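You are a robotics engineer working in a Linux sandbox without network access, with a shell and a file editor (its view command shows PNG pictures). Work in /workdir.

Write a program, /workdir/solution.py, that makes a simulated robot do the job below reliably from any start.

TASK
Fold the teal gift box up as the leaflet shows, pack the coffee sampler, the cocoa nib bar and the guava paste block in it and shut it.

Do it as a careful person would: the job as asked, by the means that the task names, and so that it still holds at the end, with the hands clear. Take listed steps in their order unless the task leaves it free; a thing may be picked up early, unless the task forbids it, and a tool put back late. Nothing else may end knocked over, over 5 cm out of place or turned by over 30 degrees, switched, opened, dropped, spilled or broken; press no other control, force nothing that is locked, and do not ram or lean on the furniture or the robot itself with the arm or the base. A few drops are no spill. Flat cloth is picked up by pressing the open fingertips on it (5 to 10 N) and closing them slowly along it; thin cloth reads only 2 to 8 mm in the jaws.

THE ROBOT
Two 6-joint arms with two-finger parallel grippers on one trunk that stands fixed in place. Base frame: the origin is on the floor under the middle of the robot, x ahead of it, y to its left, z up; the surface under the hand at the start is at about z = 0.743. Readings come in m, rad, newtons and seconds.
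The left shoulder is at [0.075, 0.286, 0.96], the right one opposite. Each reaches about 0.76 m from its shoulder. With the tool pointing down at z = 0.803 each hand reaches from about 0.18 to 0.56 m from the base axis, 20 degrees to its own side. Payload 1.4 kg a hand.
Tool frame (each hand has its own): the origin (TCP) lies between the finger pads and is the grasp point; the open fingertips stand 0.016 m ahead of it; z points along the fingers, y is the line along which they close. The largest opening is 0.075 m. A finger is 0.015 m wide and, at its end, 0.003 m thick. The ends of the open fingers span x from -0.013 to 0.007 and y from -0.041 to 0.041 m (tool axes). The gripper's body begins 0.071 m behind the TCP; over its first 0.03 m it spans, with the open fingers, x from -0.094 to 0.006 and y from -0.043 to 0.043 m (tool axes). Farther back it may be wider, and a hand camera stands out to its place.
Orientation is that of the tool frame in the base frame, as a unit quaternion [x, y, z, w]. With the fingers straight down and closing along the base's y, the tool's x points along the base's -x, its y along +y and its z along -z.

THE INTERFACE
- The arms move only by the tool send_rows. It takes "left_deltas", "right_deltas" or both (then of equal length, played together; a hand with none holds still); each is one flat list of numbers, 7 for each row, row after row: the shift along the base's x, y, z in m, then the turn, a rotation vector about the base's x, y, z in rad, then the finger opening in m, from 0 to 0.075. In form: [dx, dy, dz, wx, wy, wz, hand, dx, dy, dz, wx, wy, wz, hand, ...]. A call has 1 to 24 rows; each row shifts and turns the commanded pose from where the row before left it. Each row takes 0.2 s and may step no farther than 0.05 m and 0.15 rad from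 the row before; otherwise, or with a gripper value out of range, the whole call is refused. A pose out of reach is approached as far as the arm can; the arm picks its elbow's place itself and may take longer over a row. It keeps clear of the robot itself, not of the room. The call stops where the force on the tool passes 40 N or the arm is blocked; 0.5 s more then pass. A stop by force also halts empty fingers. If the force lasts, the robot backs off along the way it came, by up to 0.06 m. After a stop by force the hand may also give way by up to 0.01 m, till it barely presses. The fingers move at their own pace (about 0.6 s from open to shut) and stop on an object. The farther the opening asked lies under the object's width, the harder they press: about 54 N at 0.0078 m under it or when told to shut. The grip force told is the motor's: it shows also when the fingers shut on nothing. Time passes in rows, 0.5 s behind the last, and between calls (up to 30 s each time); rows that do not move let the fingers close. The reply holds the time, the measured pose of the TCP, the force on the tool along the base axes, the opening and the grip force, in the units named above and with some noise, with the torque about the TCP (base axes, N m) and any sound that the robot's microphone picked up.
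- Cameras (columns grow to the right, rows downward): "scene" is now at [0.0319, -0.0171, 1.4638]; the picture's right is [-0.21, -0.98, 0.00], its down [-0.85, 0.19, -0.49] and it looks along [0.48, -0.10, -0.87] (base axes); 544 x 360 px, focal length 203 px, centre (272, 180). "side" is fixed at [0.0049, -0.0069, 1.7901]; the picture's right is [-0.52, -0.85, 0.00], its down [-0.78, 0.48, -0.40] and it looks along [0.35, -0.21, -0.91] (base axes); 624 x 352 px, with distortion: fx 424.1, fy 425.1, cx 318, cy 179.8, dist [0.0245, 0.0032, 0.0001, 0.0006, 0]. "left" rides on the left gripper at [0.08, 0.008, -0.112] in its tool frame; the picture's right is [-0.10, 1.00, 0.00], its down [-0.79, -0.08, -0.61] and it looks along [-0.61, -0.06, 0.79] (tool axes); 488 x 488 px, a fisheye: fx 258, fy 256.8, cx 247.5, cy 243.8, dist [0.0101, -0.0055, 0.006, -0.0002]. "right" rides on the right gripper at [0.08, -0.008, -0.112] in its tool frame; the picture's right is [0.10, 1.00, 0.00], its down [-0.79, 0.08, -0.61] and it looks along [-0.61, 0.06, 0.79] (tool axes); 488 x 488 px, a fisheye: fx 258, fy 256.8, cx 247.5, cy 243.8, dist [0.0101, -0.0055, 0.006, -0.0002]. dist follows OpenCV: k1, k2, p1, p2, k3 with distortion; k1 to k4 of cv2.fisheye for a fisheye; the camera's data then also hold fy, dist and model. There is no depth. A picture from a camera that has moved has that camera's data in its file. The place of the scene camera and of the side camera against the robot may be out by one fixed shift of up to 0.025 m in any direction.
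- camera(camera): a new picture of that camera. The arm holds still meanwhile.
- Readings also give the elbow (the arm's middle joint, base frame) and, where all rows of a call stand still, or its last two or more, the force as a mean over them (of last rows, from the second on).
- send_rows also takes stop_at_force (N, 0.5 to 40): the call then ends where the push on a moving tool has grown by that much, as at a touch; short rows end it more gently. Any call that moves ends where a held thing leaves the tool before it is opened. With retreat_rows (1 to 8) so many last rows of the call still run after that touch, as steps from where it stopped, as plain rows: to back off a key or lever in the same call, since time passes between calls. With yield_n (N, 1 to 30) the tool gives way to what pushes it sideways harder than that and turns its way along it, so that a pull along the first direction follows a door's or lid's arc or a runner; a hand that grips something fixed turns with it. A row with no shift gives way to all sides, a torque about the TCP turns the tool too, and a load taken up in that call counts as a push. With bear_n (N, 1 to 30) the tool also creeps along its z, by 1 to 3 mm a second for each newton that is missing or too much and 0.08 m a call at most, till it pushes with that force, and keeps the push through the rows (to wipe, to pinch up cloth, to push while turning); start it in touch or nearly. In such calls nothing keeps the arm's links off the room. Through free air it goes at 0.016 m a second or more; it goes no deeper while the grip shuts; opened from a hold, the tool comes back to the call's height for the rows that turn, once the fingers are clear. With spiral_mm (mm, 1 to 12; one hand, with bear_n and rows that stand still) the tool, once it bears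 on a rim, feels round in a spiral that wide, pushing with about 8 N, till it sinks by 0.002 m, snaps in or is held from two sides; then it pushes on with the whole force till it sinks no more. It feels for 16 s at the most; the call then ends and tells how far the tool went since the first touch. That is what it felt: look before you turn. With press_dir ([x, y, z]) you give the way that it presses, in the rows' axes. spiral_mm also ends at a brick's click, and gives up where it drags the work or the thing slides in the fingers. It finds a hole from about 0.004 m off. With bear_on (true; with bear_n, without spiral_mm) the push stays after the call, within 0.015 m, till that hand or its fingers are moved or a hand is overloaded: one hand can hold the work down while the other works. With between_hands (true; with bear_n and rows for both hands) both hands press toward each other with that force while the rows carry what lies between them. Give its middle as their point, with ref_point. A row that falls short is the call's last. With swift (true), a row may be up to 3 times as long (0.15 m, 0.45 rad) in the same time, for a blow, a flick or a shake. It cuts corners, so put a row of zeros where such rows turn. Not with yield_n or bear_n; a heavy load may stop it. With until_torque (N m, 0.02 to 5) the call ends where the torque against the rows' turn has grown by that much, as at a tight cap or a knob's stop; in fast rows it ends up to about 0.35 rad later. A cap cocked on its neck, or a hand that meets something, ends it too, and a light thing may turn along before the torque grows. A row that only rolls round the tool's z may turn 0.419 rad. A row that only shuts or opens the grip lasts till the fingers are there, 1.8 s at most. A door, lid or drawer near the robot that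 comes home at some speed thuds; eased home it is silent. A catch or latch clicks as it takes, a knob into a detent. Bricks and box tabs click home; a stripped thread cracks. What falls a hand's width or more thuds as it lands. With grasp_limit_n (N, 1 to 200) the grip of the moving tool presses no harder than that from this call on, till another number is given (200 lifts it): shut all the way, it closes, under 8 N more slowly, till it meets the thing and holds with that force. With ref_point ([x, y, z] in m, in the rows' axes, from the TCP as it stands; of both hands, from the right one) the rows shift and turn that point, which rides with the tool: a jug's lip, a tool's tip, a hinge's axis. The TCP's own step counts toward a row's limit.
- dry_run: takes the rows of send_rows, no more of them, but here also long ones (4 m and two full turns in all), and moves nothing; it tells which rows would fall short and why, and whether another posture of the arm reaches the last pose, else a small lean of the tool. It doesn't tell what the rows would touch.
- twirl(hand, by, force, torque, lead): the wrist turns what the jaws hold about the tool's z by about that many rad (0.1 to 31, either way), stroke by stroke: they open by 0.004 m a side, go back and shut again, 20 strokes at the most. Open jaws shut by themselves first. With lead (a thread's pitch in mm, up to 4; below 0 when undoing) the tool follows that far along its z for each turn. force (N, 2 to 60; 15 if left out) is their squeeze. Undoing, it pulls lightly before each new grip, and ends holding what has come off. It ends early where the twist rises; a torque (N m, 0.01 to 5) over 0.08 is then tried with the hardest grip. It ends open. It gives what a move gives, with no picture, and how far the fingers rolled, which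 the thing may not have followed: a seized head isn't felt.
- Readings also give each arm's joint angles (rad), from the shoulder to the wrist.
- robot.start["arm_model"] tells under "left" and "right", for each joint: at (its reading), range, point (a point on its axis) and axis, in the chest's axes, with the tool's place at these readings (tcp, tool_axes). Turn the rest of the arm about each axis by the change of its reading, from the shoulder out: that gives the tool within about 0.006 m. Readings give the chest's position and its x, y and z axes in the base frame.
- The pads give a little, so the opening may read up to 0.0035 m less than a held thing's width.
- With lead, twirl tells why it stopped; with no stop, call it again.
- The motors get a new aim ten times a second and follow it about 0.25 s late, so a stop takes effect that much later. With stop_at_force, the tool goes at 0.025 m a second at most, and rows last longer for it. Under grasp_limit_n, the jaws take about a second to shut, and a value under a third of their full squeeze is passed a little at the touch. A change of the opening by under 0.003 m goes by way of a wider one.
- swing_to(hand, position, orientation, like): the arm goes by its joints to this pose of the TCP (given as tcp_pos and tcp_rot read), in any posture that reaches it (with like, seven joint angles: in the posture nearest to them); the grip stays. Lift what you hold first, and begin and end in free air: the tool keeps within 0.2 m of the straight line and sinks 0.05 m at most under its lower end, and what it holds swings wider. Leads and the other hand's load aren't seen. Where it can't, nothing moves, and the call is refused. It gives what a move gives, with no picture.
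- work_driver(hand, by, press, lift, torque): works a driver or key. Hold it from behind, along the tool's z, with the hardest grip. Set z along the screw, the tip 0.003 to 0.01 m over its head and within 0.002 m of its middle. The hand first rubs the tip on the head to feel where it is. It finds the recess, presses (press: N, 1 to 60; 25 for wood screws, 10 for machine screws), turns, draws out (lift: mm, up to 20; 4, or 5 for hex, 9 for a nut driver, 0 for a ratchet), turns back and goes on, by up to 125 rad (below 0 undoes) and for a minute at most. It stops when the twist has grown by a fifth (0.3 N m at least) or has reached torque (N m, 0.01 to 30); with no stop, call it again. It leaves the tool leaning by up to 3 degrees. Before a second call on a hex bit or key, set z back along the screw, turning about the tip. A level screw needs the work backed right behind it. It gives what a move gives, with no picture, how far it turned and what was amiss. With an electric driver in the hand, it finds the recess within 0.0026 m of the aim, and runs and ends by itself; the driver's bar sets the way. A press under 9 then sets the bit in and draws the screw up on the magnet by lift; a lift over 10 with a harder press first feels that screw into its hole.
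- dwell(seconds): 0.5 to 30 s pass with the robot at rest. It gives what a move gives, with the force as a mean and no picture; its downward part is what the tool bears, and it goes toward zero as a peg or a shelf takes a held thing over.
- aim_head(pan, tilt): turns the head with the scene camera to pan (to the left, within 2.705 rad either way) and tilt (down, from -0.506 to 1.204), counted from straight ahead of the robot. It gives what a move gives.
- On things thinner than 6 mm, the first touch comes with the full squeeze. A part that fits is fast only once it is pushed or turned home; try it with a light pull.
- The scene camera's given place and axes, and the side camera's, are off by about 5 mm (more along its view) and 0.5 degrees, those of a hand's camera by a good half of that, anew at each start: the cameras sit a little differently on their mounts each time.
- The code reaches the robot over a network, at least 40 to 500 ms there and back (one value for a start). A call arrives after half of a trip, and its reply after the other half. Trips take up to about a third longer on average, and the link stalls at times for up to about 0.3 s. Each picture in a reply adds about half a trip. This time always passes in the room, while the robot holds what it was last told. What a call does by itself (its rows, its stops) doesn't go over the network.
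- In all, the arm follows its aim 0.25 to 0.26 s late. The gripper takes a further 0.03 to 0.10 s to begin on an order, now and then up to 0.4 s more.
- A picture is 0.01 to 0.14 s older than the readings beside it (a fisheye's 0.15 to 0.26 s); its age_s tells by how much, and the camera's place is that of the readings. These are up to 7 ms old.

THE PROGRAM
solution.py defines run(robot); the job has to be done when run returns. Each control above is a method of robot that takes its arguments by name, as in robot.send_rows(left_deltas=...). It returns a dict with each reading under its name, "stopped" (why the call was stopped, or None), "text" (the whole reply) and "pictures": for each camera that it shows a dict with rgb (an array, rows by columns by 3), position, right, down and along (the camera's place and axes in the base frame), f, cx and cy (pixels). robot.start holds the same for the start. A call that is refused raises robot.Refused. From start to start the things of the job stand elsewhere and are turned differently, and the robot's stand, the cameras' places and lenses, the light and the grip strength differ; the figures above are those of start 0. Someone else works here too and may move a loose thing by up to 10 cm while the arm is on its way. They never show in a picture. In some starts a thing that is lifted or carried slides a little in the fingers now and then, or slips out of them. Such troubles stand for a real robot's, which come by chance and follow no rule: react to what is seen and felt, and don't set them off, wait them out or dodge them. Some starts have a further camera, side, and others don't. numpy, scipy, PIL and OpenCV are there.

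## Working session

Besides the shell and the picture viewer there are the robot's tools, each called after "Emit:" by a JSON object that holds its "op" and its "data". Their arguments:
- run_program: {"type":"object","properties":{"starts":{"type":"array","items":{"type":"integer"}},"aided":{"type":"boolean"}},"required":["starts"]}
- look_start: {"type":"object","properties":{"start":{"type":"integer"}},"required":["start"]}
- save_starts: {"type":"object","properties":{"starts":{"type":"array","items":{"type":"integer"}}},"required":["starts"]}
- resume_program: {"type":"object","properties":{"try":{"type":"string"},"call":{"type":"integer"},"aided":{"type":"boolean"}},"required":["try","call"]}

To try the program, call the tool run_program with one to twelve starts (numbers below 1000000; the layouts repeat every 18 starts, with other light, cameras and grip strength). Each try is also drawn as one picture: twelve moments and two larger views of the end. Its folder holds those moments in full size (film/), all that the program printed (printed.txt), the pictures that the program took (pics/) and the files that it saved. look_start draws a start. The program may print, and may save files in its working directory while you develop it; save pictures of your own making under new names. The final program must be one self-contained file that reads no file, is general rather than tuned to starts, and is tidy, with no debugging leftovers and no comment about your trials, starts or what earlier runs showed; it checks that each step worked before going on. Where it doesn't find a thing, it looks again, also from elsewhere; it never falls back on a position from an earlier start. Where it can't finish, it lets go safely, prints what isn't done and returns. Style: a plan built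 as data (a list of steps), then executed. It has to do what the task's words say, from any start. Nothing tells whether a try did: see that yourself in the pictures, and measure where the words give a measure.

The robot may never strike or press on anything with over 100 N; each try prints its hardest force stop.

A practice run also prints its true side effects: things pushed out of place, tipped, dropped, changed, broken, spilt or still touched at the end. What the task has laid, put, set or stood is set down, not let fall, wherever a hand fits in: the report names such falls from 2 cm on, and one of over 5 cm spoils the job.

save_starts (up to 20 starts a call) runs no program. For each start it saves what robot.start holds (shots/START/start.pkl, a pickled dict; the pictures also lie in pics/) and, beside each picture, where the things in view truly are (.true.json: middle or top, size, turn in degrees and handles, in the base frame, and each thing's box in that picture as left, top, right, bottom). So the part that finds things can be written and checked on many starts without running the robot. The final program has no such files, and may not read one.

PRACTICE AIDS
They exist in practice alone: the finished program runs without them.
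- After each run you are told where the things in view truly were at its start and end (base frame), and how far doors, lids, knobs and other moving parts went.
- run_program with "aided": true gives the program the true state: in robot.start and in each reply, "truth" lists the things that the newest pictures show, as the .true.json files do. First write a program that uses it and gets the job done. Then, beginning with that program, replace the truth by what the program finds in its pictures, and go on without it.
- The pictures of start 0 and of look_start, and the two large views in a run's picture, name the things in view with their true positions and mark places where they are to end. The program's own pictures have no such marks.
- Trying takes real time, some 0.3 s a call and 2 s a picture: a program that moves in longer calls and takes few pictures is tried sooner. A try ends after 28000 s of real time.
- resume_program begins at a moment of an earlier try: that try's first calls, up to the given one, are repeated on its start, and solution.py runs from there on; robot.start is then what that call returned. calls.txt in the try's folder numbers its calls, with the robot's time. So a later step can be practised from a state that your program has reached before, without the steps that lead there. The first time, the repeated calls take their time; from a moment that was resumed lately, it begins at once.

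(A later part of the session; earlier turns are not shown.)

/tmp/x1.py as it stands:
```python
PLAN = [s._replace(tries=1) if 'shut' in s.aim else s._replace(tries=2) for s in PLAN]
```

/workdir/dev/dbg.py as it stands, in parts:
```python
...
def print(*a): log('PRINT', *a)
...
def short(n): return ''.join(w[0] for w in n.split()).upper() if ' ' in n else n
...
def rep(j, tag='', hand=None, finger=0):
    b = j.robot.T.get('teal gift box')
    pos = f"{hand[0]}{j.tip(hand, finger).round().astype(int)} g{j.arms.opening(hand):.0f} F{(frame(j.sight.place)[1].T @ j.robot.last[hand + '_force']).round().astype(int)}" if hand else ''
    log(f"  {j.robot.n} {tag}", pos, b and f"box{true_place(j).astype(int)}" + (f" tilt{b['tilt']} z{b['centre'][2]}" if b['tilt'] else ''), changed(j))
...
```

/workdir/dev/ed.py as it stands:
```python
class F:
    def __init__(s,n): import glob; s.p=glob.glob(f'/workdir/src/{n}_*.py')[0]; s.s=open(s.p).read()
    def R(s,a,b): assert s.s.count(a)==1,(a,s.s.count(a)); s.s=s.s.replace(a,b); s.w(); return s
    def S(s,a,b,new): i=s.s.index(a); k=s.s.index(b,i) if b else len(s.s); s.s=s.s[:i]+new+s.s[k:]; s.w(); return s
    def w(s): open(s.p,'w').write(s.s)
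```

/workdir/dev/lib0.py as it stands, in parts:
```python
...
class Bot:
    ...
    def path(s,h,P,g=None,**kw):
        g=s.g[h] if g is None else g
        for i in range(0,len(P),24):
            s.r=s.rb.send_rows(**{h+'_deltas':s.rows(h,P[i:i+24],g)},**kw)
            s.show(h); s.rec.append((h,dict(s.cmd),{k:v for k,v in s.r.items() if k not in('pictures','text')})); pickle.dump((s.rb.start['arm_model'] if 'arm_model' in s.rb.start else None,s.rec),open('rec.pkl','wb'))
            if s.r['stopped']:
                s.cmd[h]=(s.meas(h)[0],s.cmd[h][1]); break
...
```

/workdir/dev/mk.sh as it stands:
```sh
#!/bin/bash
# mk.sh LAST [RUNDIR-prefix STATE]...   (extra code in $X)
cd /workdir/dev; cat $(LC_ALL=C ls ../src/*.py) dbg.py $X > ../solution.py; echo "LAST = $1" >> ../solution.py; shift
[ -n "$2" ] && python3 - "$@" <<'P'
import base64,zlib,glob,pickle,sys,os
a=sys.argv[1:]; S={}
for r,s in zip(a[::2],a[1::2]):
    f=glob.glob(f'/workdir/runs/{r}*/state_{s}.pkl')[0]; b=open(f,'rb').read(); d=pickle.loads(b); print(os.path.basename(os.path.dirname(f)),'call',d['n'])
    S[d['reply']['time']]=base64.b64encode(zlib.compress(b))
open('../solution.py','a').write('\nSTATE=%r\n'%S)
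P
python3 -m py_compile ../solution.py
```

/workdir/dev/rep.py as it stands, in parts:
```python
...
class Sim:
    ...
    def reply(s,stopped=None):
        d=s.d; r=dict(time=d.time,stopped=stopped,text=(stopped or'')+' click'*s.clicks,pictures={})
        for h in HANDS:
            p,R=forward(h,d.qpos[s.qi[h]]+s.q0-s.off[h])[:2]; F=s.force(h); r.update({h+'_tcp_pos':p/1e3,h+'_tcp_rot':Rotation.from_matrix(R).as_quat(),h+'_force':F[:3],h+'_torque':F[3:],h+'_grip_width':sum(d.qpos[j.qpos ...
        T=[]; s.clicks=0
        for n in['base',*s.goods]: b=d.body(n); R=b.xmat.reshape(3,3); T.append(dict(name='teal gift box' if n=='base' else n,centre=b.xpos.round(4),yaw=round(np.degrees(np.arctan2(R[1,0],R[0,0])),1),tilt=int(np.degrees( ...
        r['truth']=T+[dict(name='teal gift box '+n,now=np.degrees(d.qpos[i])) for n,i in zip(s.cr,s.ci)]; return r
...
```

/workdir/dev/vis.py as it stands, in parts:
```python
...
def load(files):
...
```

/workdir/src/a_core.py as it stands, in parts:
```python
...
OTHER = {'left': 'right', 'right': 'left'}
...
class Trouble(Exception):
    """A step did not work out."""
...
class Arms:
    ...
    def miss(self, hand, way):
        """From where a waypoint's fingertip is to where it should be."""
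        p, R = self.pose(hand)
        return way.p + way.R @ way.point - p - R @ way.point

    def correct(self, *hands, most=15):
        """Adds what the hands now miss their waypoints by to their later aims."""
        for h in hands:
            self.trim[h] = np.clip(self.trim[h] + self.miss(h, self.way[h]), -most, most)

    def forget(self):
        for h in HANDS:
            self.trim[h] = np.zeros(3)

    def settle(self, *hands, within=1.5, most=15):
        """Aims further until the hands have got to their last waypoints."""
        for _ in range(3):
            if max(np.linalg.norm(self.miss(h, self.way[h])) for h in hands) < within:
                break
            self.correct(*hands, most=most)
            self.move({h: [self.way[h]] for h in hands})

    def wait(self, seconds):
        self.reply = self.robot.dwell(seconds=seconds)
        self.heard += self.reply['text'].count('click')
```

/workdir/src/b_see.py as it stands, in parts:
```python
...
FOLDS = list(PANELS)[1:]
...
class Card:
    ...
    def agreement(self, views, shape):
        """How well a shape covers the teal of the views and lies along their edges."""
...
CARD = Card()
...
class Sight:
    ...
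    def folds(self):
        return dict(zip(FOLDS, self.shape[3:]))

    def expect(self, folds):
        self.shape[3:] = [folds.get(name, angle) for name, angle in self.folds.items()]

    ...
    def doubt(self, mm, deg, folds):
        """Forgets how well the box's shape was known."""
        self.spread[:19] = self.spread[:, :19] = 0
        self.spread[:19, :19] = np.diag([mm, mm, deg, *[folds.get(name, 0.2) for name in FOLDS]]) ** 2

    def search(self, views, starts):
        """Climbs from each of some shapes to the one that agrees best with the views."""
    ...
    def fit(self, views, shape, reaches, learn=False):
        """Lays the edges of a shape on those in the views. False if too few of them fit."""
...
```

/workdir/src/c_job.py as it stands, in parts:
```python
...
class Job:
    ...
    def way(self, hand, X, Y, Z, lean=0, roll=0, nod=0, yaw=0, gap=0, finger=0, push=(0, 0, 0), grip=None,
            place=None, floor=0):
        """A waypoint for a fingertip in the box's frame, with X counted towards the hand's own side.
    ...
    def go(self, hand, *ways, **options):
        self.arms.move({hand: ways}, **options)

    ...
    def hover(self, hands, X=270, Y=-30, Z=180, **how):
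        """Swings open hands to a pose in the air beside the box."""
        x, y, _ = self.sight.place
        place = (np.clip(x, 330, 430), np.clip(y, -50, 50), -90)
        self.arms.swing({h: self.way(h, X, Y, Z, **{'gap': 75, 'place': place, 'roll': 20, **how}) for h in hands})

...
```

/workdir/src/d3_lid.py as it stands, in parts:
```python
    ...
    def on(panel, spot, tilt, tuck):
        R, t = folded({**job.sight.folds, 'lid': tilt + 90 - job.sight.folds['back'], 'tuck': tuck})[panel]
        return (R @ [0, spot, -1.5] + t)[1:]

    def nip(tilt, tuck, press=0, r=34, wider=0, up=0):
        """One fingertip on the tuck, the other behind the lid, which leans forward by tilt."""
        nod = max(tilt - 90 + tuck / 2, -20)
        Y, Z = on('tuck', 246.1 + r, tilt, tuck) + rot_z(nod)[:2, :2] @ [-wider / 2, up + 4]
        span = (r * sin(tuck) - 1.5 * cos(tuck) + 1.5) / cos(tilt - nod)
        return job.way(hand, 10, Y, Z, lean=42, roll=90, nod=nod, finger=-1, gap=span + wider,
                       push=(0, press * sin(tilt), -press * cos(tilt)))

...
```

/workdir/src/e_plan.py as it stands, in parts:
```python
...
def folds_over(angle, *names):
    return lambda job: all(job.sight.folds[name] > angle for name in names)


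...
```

View /workdir/pics/a.png

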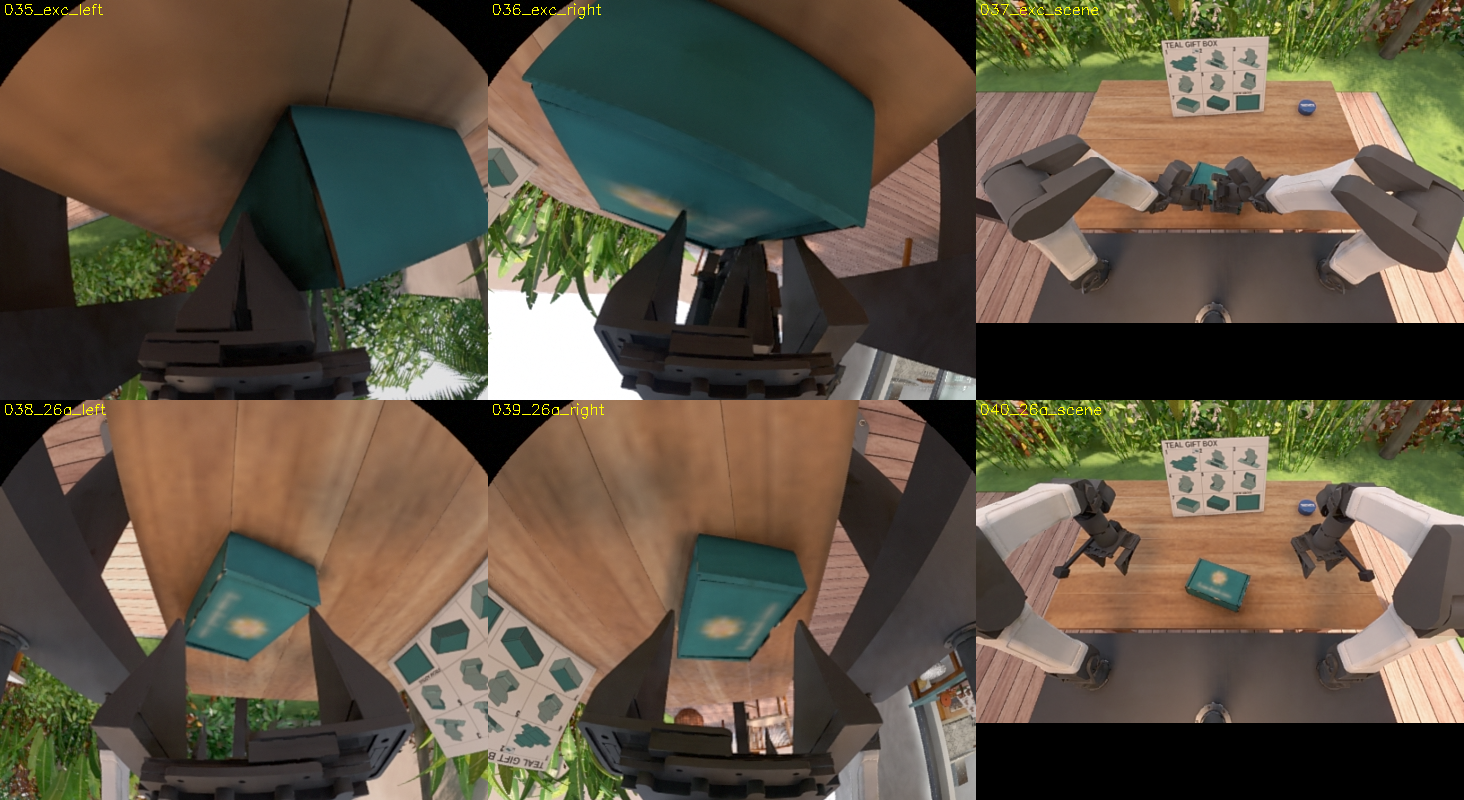

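View /workdir/runs/067_start27/film.png

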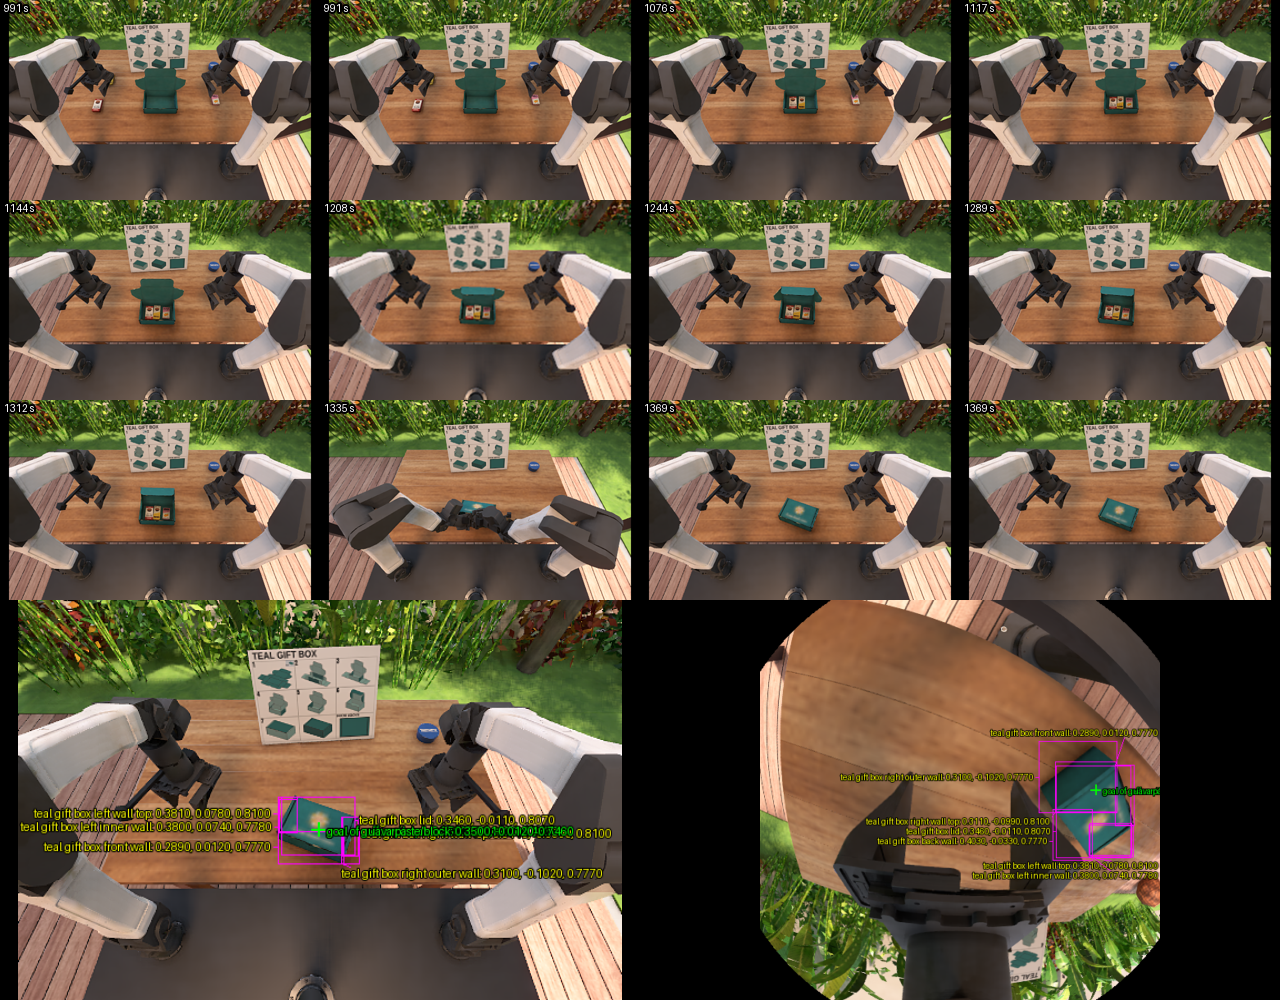

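```bash
cd /workdir/dev; sed -n '60,170p' ../src/b_see.py | grep -n "FOLD_RANGE\|def agreement" -A14 | cut -c1-170 | head -48; cat > /tmp/t.py <<'E'
exec(open('/workdir/dev/vis.py').read())
s,v,T,p=load(sorted(glob.glob('/workdir/runs/067*/shot*'))[-3:])
s.place[:]=[335,-10,-111]
for lid,tuck in ((91,92),(85,96),(78,110),(70,100),(88,60)):
    s.expect({'lid':lid,'tuck':tuck,'back':91}); print(lid,tuck,CARD.agreement(v,s.shape))
s.expect({'lid':90,'tuck':91,'back':90})
s.doubt(30,12,{n:25 if n in('lid','tuck') else 3 for n in FOLDS if n in ('lid','tuck','back','front','left wing','right wing')})
sh=s.search(v,[s.shape.copy()]); print(dict(zip(FOLDS,sh[3:].round())))
print(s.fit(v,sh,(5,4,3,3)),s.note,{k:round(a) for k,a in s.folds.items()})
E
python3 /tmp/t.py
```

```text
6:FOLD_RANGE = np.array([{'front': (-2, 110), 'back': (-2, 110), 'lid': (-20, 91), 'outer': (-2, 95)}.get(
7-    name.split()[-1], (-20, 120)) for name in FOLDS]).T
8-
9-
10-def folded(folds):
11-    """For each panel, the turn and the shift that take its flat points (Z = 0 in the card's middle) to the box's frame."""
12-    frames = {'base': (np.eye(3), np.array([0, 0, 1.5]))}
13-    for name in FOLDS:
14-        parent, crease, axis, _ = PANELS[name]
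15-        (R, t), bend = frames[parent], turn(np.radians(folds[name]) * np.array(axis))
16-        frames[name] = (R @ bend, t + R @ (np.eye(3) - bend) @ [*crease, 0])
17-    return frames
18-
19-
20-def frame(place):
--
75:    def agreement(self, views, shape):
76-        """How well a shape covers the teal of the views and lies along their edges."""
77-        posed, total = self.posed(shape), 0
78-        for view in views:
79-            _, pixels, normals, shows = self.seen(view, shape, posed)
80-            cover = np.zeros(view.teal.shape, np.uint8)
81-            for outline in np.split(np.int32(np.clip(pixels, -2000, 2000) * 8), self.firsts):
82-                cv2.fillPoly(cover, [outline], 1, shift=3)
83-            across = pixels[shows, None] + normals[shows, None] * np.array([[-2.0], [2.0]])
84-            if len(across):
85-                colours, teal = view.sample(view.rgb, across), view.sample(view.teal, across)[:, 0]
86-                contrast = np.abs(colours[:, 0] - colours[:, 1]).sum(1) / (colours.sum((1, 2)) + 60)
87-                total += ((np.minimum(contrast / 0.08, 1) - 0.35) * (teal > 0.06)).sum()
88-            total += cv2.mean(view.votes, cover)[0] * cv2.countNonZero(cover) / 40
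89-        return total
91 92 973.6
85 96 891.11176
78 110 841.2377
70 100 769.19336
88 60 840.72363
{'front': np.float64(91.0), 'back': np.float64(92.0), 'lid': np.float64(89.0), 'tuck': np.float64(89.0), 'left front ear': np.float64(90.0), 'left back ear': np.float64(90.0), 'left wing': np.float64(97.0), 'left outer': np.float64(90.0), 'left top': np.float64(90.0), 'left inner': np.float64(90.0), 'right front ear': np.float64(90.0), 'right back ear': np.float64(90.0), 'right wing': np.float64(91.0), 'right outer': np.float64(90.0), 'right top': np.float64(90.0), 'right inner': np.float64(90.0)}
True (236, np.float64(0.85), 908) {'front': 90, 'back': 92, 'lid': 88, 'tuck': 87, 'left front ear': 90, 'left back ear': 90, 'left wing': 97, 'left outer': 90, 'left top': 90, 'left inner': 90, 'right front ear': 90, 'right back ear': 90, 'right wing': 90, 'right outer': 90, 'right top': 90, 'right inner': 90}
```

```bash
cd /workdir/dev; cat > /tmp/e1.py <<'E'
import sys; sys.path.insert(0,'/workdir/dev')
from ed import F
f=F('d3')
f.S("        return job.way(hand, 10, Y, Z, lean=42, roll=90, nod=nod, finger=-1",None,'''        return job.way(hand, 0, Y, Z, lean=42, roll=90, nod=nod, finger=-1, gap=span + wider, push=(0, 0, -press))

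    def flat(tilt, nod, gap, press, up=0):
        Y, Z = on('lid', 246.1 - 28, tilt, 0)
        return job.way(hand, 0, Y, Z + 4 + up, lean=42, roll=90, nod=nod, finger=1, gap=gap, push=(0, 0, -press))

    now = job.sight.folds['tuck']
    first = np.clip(job.sight.folds['lid'] + job.sight.folds['back'] - 90, -3, 55)
    firm = np.interp(first, [10, 40], [1, 0.1])
    job.hover([OTHER[hand]], 300, -20, 170)
    job.go(hand, job.way(hand, 170, 25, 225, lean=42, roll=90, grip=60), nip(first, now, wider=20, up=24))
    job.arms.settle(hand)
    job.go(hand, nip(first, now, wider=20, up=2), nip(first, 95, 3 * firm, wider=8), nip(first, 108, 6 * firm, wider=2),
           nip(first, 122, 8 * firm), step=8)
    job.arms.correct(hand)
    job.go(hand, nip(first, 128, 8 * firm), *[nip(first, top, 7 * firm)] * 3, step=8)
    rep(job, 'nipped', hand, -1)  #D
    job.sight.expect({'lid': 90, 'tuck': 91, 'back': 90})
    for tilt in [tilt for tilt in (15, 30, 45, 58, 68) if tilt > first] + [73]:
        job.arms.correct(hand, most=20)
        job.go(hand, nip(tilt, top, 4), step=8)
        rep(job, f'lid{tilt} {job.arms.miss(hand, job.arms.way[hand]).round()}', hand, -1)  #D
    job.arms.settle(hand, within=4, most=25)
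    rep(job, f'low {job.arms.trim[hand].round()}', hand, -1)  #D
    job.arms.trim[hand] *= [0.5, 0.5, 0.8]
    job.go(hand, nip(74, 125, 3, 30), nip(75, 112, 2, 22), flat(76, 30, 34, 3), flat(78, 12, 60, 3), step=8)
    rep(job, 'off', hand, 1)  #D
    job.arms.forget()
    job.go(hand, flat(82, 12, 60, 7), flat(90, 12, 60, 12), flat(90, 12, 60, 17), step=8)
    rep(job, 'pressed', hand, 1)  #D
    job.arms.wait(10)
    job.go(hand, flat(90, 12, 60, 0, 4), flat(90, 12, 60, 0, 70), step=15)


def is_shut(job):
    folds = job.sight.folds
    return folds['lid'] + folds['back'] > 173 and folds['tuck'] > 75
''')
F('e').R("shut, folds_over(84, 'lid'), 4,","shut, is_shut, 4,")
F('a').R("""                if short or carrying or 'left the tool' not in stop:
                    raise Trouble(stop or f'the {short[0]} hand fell short')
                done = int(re.search(r'row (\\d+)', self.reply['text'])[1])
""","""                if stop and (carrying or 'left the tool' not in stop):
                    raise Trouble(stop)
                if stop:
                    done = int(re.search(r'stopped in row (\\d+)', self.reply['text'])[1])
                elif any(np.linalg.norm(self.miss(h, dense[h][:24][-1])) > 25 for h in short):
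                    raise Trouble(f'the {short[0]} hand fell short')
""")
E
python3 /tmp/e1.py; X=/tmp/x1.py ./mk.sh 26 067_start27 26a; grep -n "robot's body\|can't take" ../runs/06[1-7]*/log.txt | cut -c1-170 | head; python3 - <<'E'
import pickle,glob
for f in sorted(glob.glob('/workdir/runs/067*/shot035*')): print(pickle.load(open(f,'rb'))['text'][:300])
E
grep -n "^678\|^ *678" ../runs/067*/calls.txt | cut -c1-500
```

```text
067_start27 call 650
../runs/061_start18/log.txt:87:  !221 t=423 left hand out of reach, approached as far as the arm can: row 5 (row 5: the arm would meet the robot's body; s
../runs/061_start18/log.txt:92:  !227 t=428 left hand out of reach, approached as far as the arm can: row 1 (row 1: the arm would meet the robot's body; s
../runs/061_start18/log.txt:96:  !241 t=459 left hand out of reach, approached as far as the arm can: row 14 (row 14: the arm would meet the robot's body;
../runs/061_start18/log.txt:103:  !264 t=498 left hand out of reach, approached as far as the arm can: row 5 (row 5: the arm would meet the robot's body; s
../runs/061_start18/log.txt:110:  !289 t=539 left hand out of reach, approached as far as the arm can: row 5 (row 5: the arm would meet the robot's body; s
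../runs/061_start18/log.txt:117:  !309 t=576 left hand out of reach, approached as far as the arm can: row 14 (row 14: the arm would meet the robot's body;
../runs/061_start18/log.txt:124:  !332 t=614 left hand out of reach, approached as far as the arm can: row 5 (row 5: the arm would meet the robot's body; s
../runs/061_start18/log.txt:129:  !338 t=619 left hand out of reach, approached as far as the arm can: row 2 (row 2: the arm would meet the robot's body; s
../runs/061_start18/log.txt:133:  !356 t=655 left hand out of reach, approached as far as the arm can: row 5 (row 5: the arm would meet the robot's body; s
../runs/061_start18/log.txt:138:  !362 t=660 left hand out of reach, approached as far as the arm can: row 1 (row 1: the arm would meet the robot's body; s
taken
678:678 1339.4 s send_rows
```

```bash
cd /workdir; ls; ls runs | tail -20; cat dev/mk.sh; cat /tmp/x1.py; wc -l src/*.py solution.py
```

```text
__pycache__
dev
geo.py
pics
runs
shots
solution.py
src
start0
summ.py
060_start13
060_start14
060_start16
060_start7
061_start18
061_start19
061_start22
061_start24
061_start25
061_start27
061_start29
061_start32
061_start34
061_start35
062_start27
063_start34
064_start27
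065_start27
066_start27
067_start27
#!/bin/bash
# mk.sh LAST [RUNDIR-prefix STATE]...   (extra code in $X)
cd /workdir/dev; cat $(LC_ALL=C ls ../src/*.py) dbg.py $X > ../solution.py; echo "LAST = $1" >> ../solution.py; shift
[ -n "$2" ] && python3 - "$@" <<'P'
import base64,zlib,glob,pickle,sys,os
a=sys.argv[1:]; S={}
for r,s in zip(a[::2],a[1::2]):
    f=glob.glob(f'/workdir/runs/{r}*/state_{s}.pkl')[0]; b=open(f,'rb').read(); d=pickle.loads(b); print(os.path.basename(os.path.dirname(f)),'call',d['n'])
    S[d['reply']['time']]=base64.b64encode(zlib.compress(b))
open('../solution.py','a').write('\nSTATE=%r\n'%S)
P
python3 -m py_compile ../solution.py
PLAN = [s._replace(tries=1) if 'shut' in s.aim else s._replace(tries=2) for s in PLAN]
   302 src/a_core.py
   295 src/b_see.py
    88 src/bb_things.py
   164 src/c_job.py
   170 src/d1_goods.py
   382 src/d2_walls.py
   150 src/d3_lid.py
   120 src/e_plan.py
  1760 solution.py
  3431 total
```

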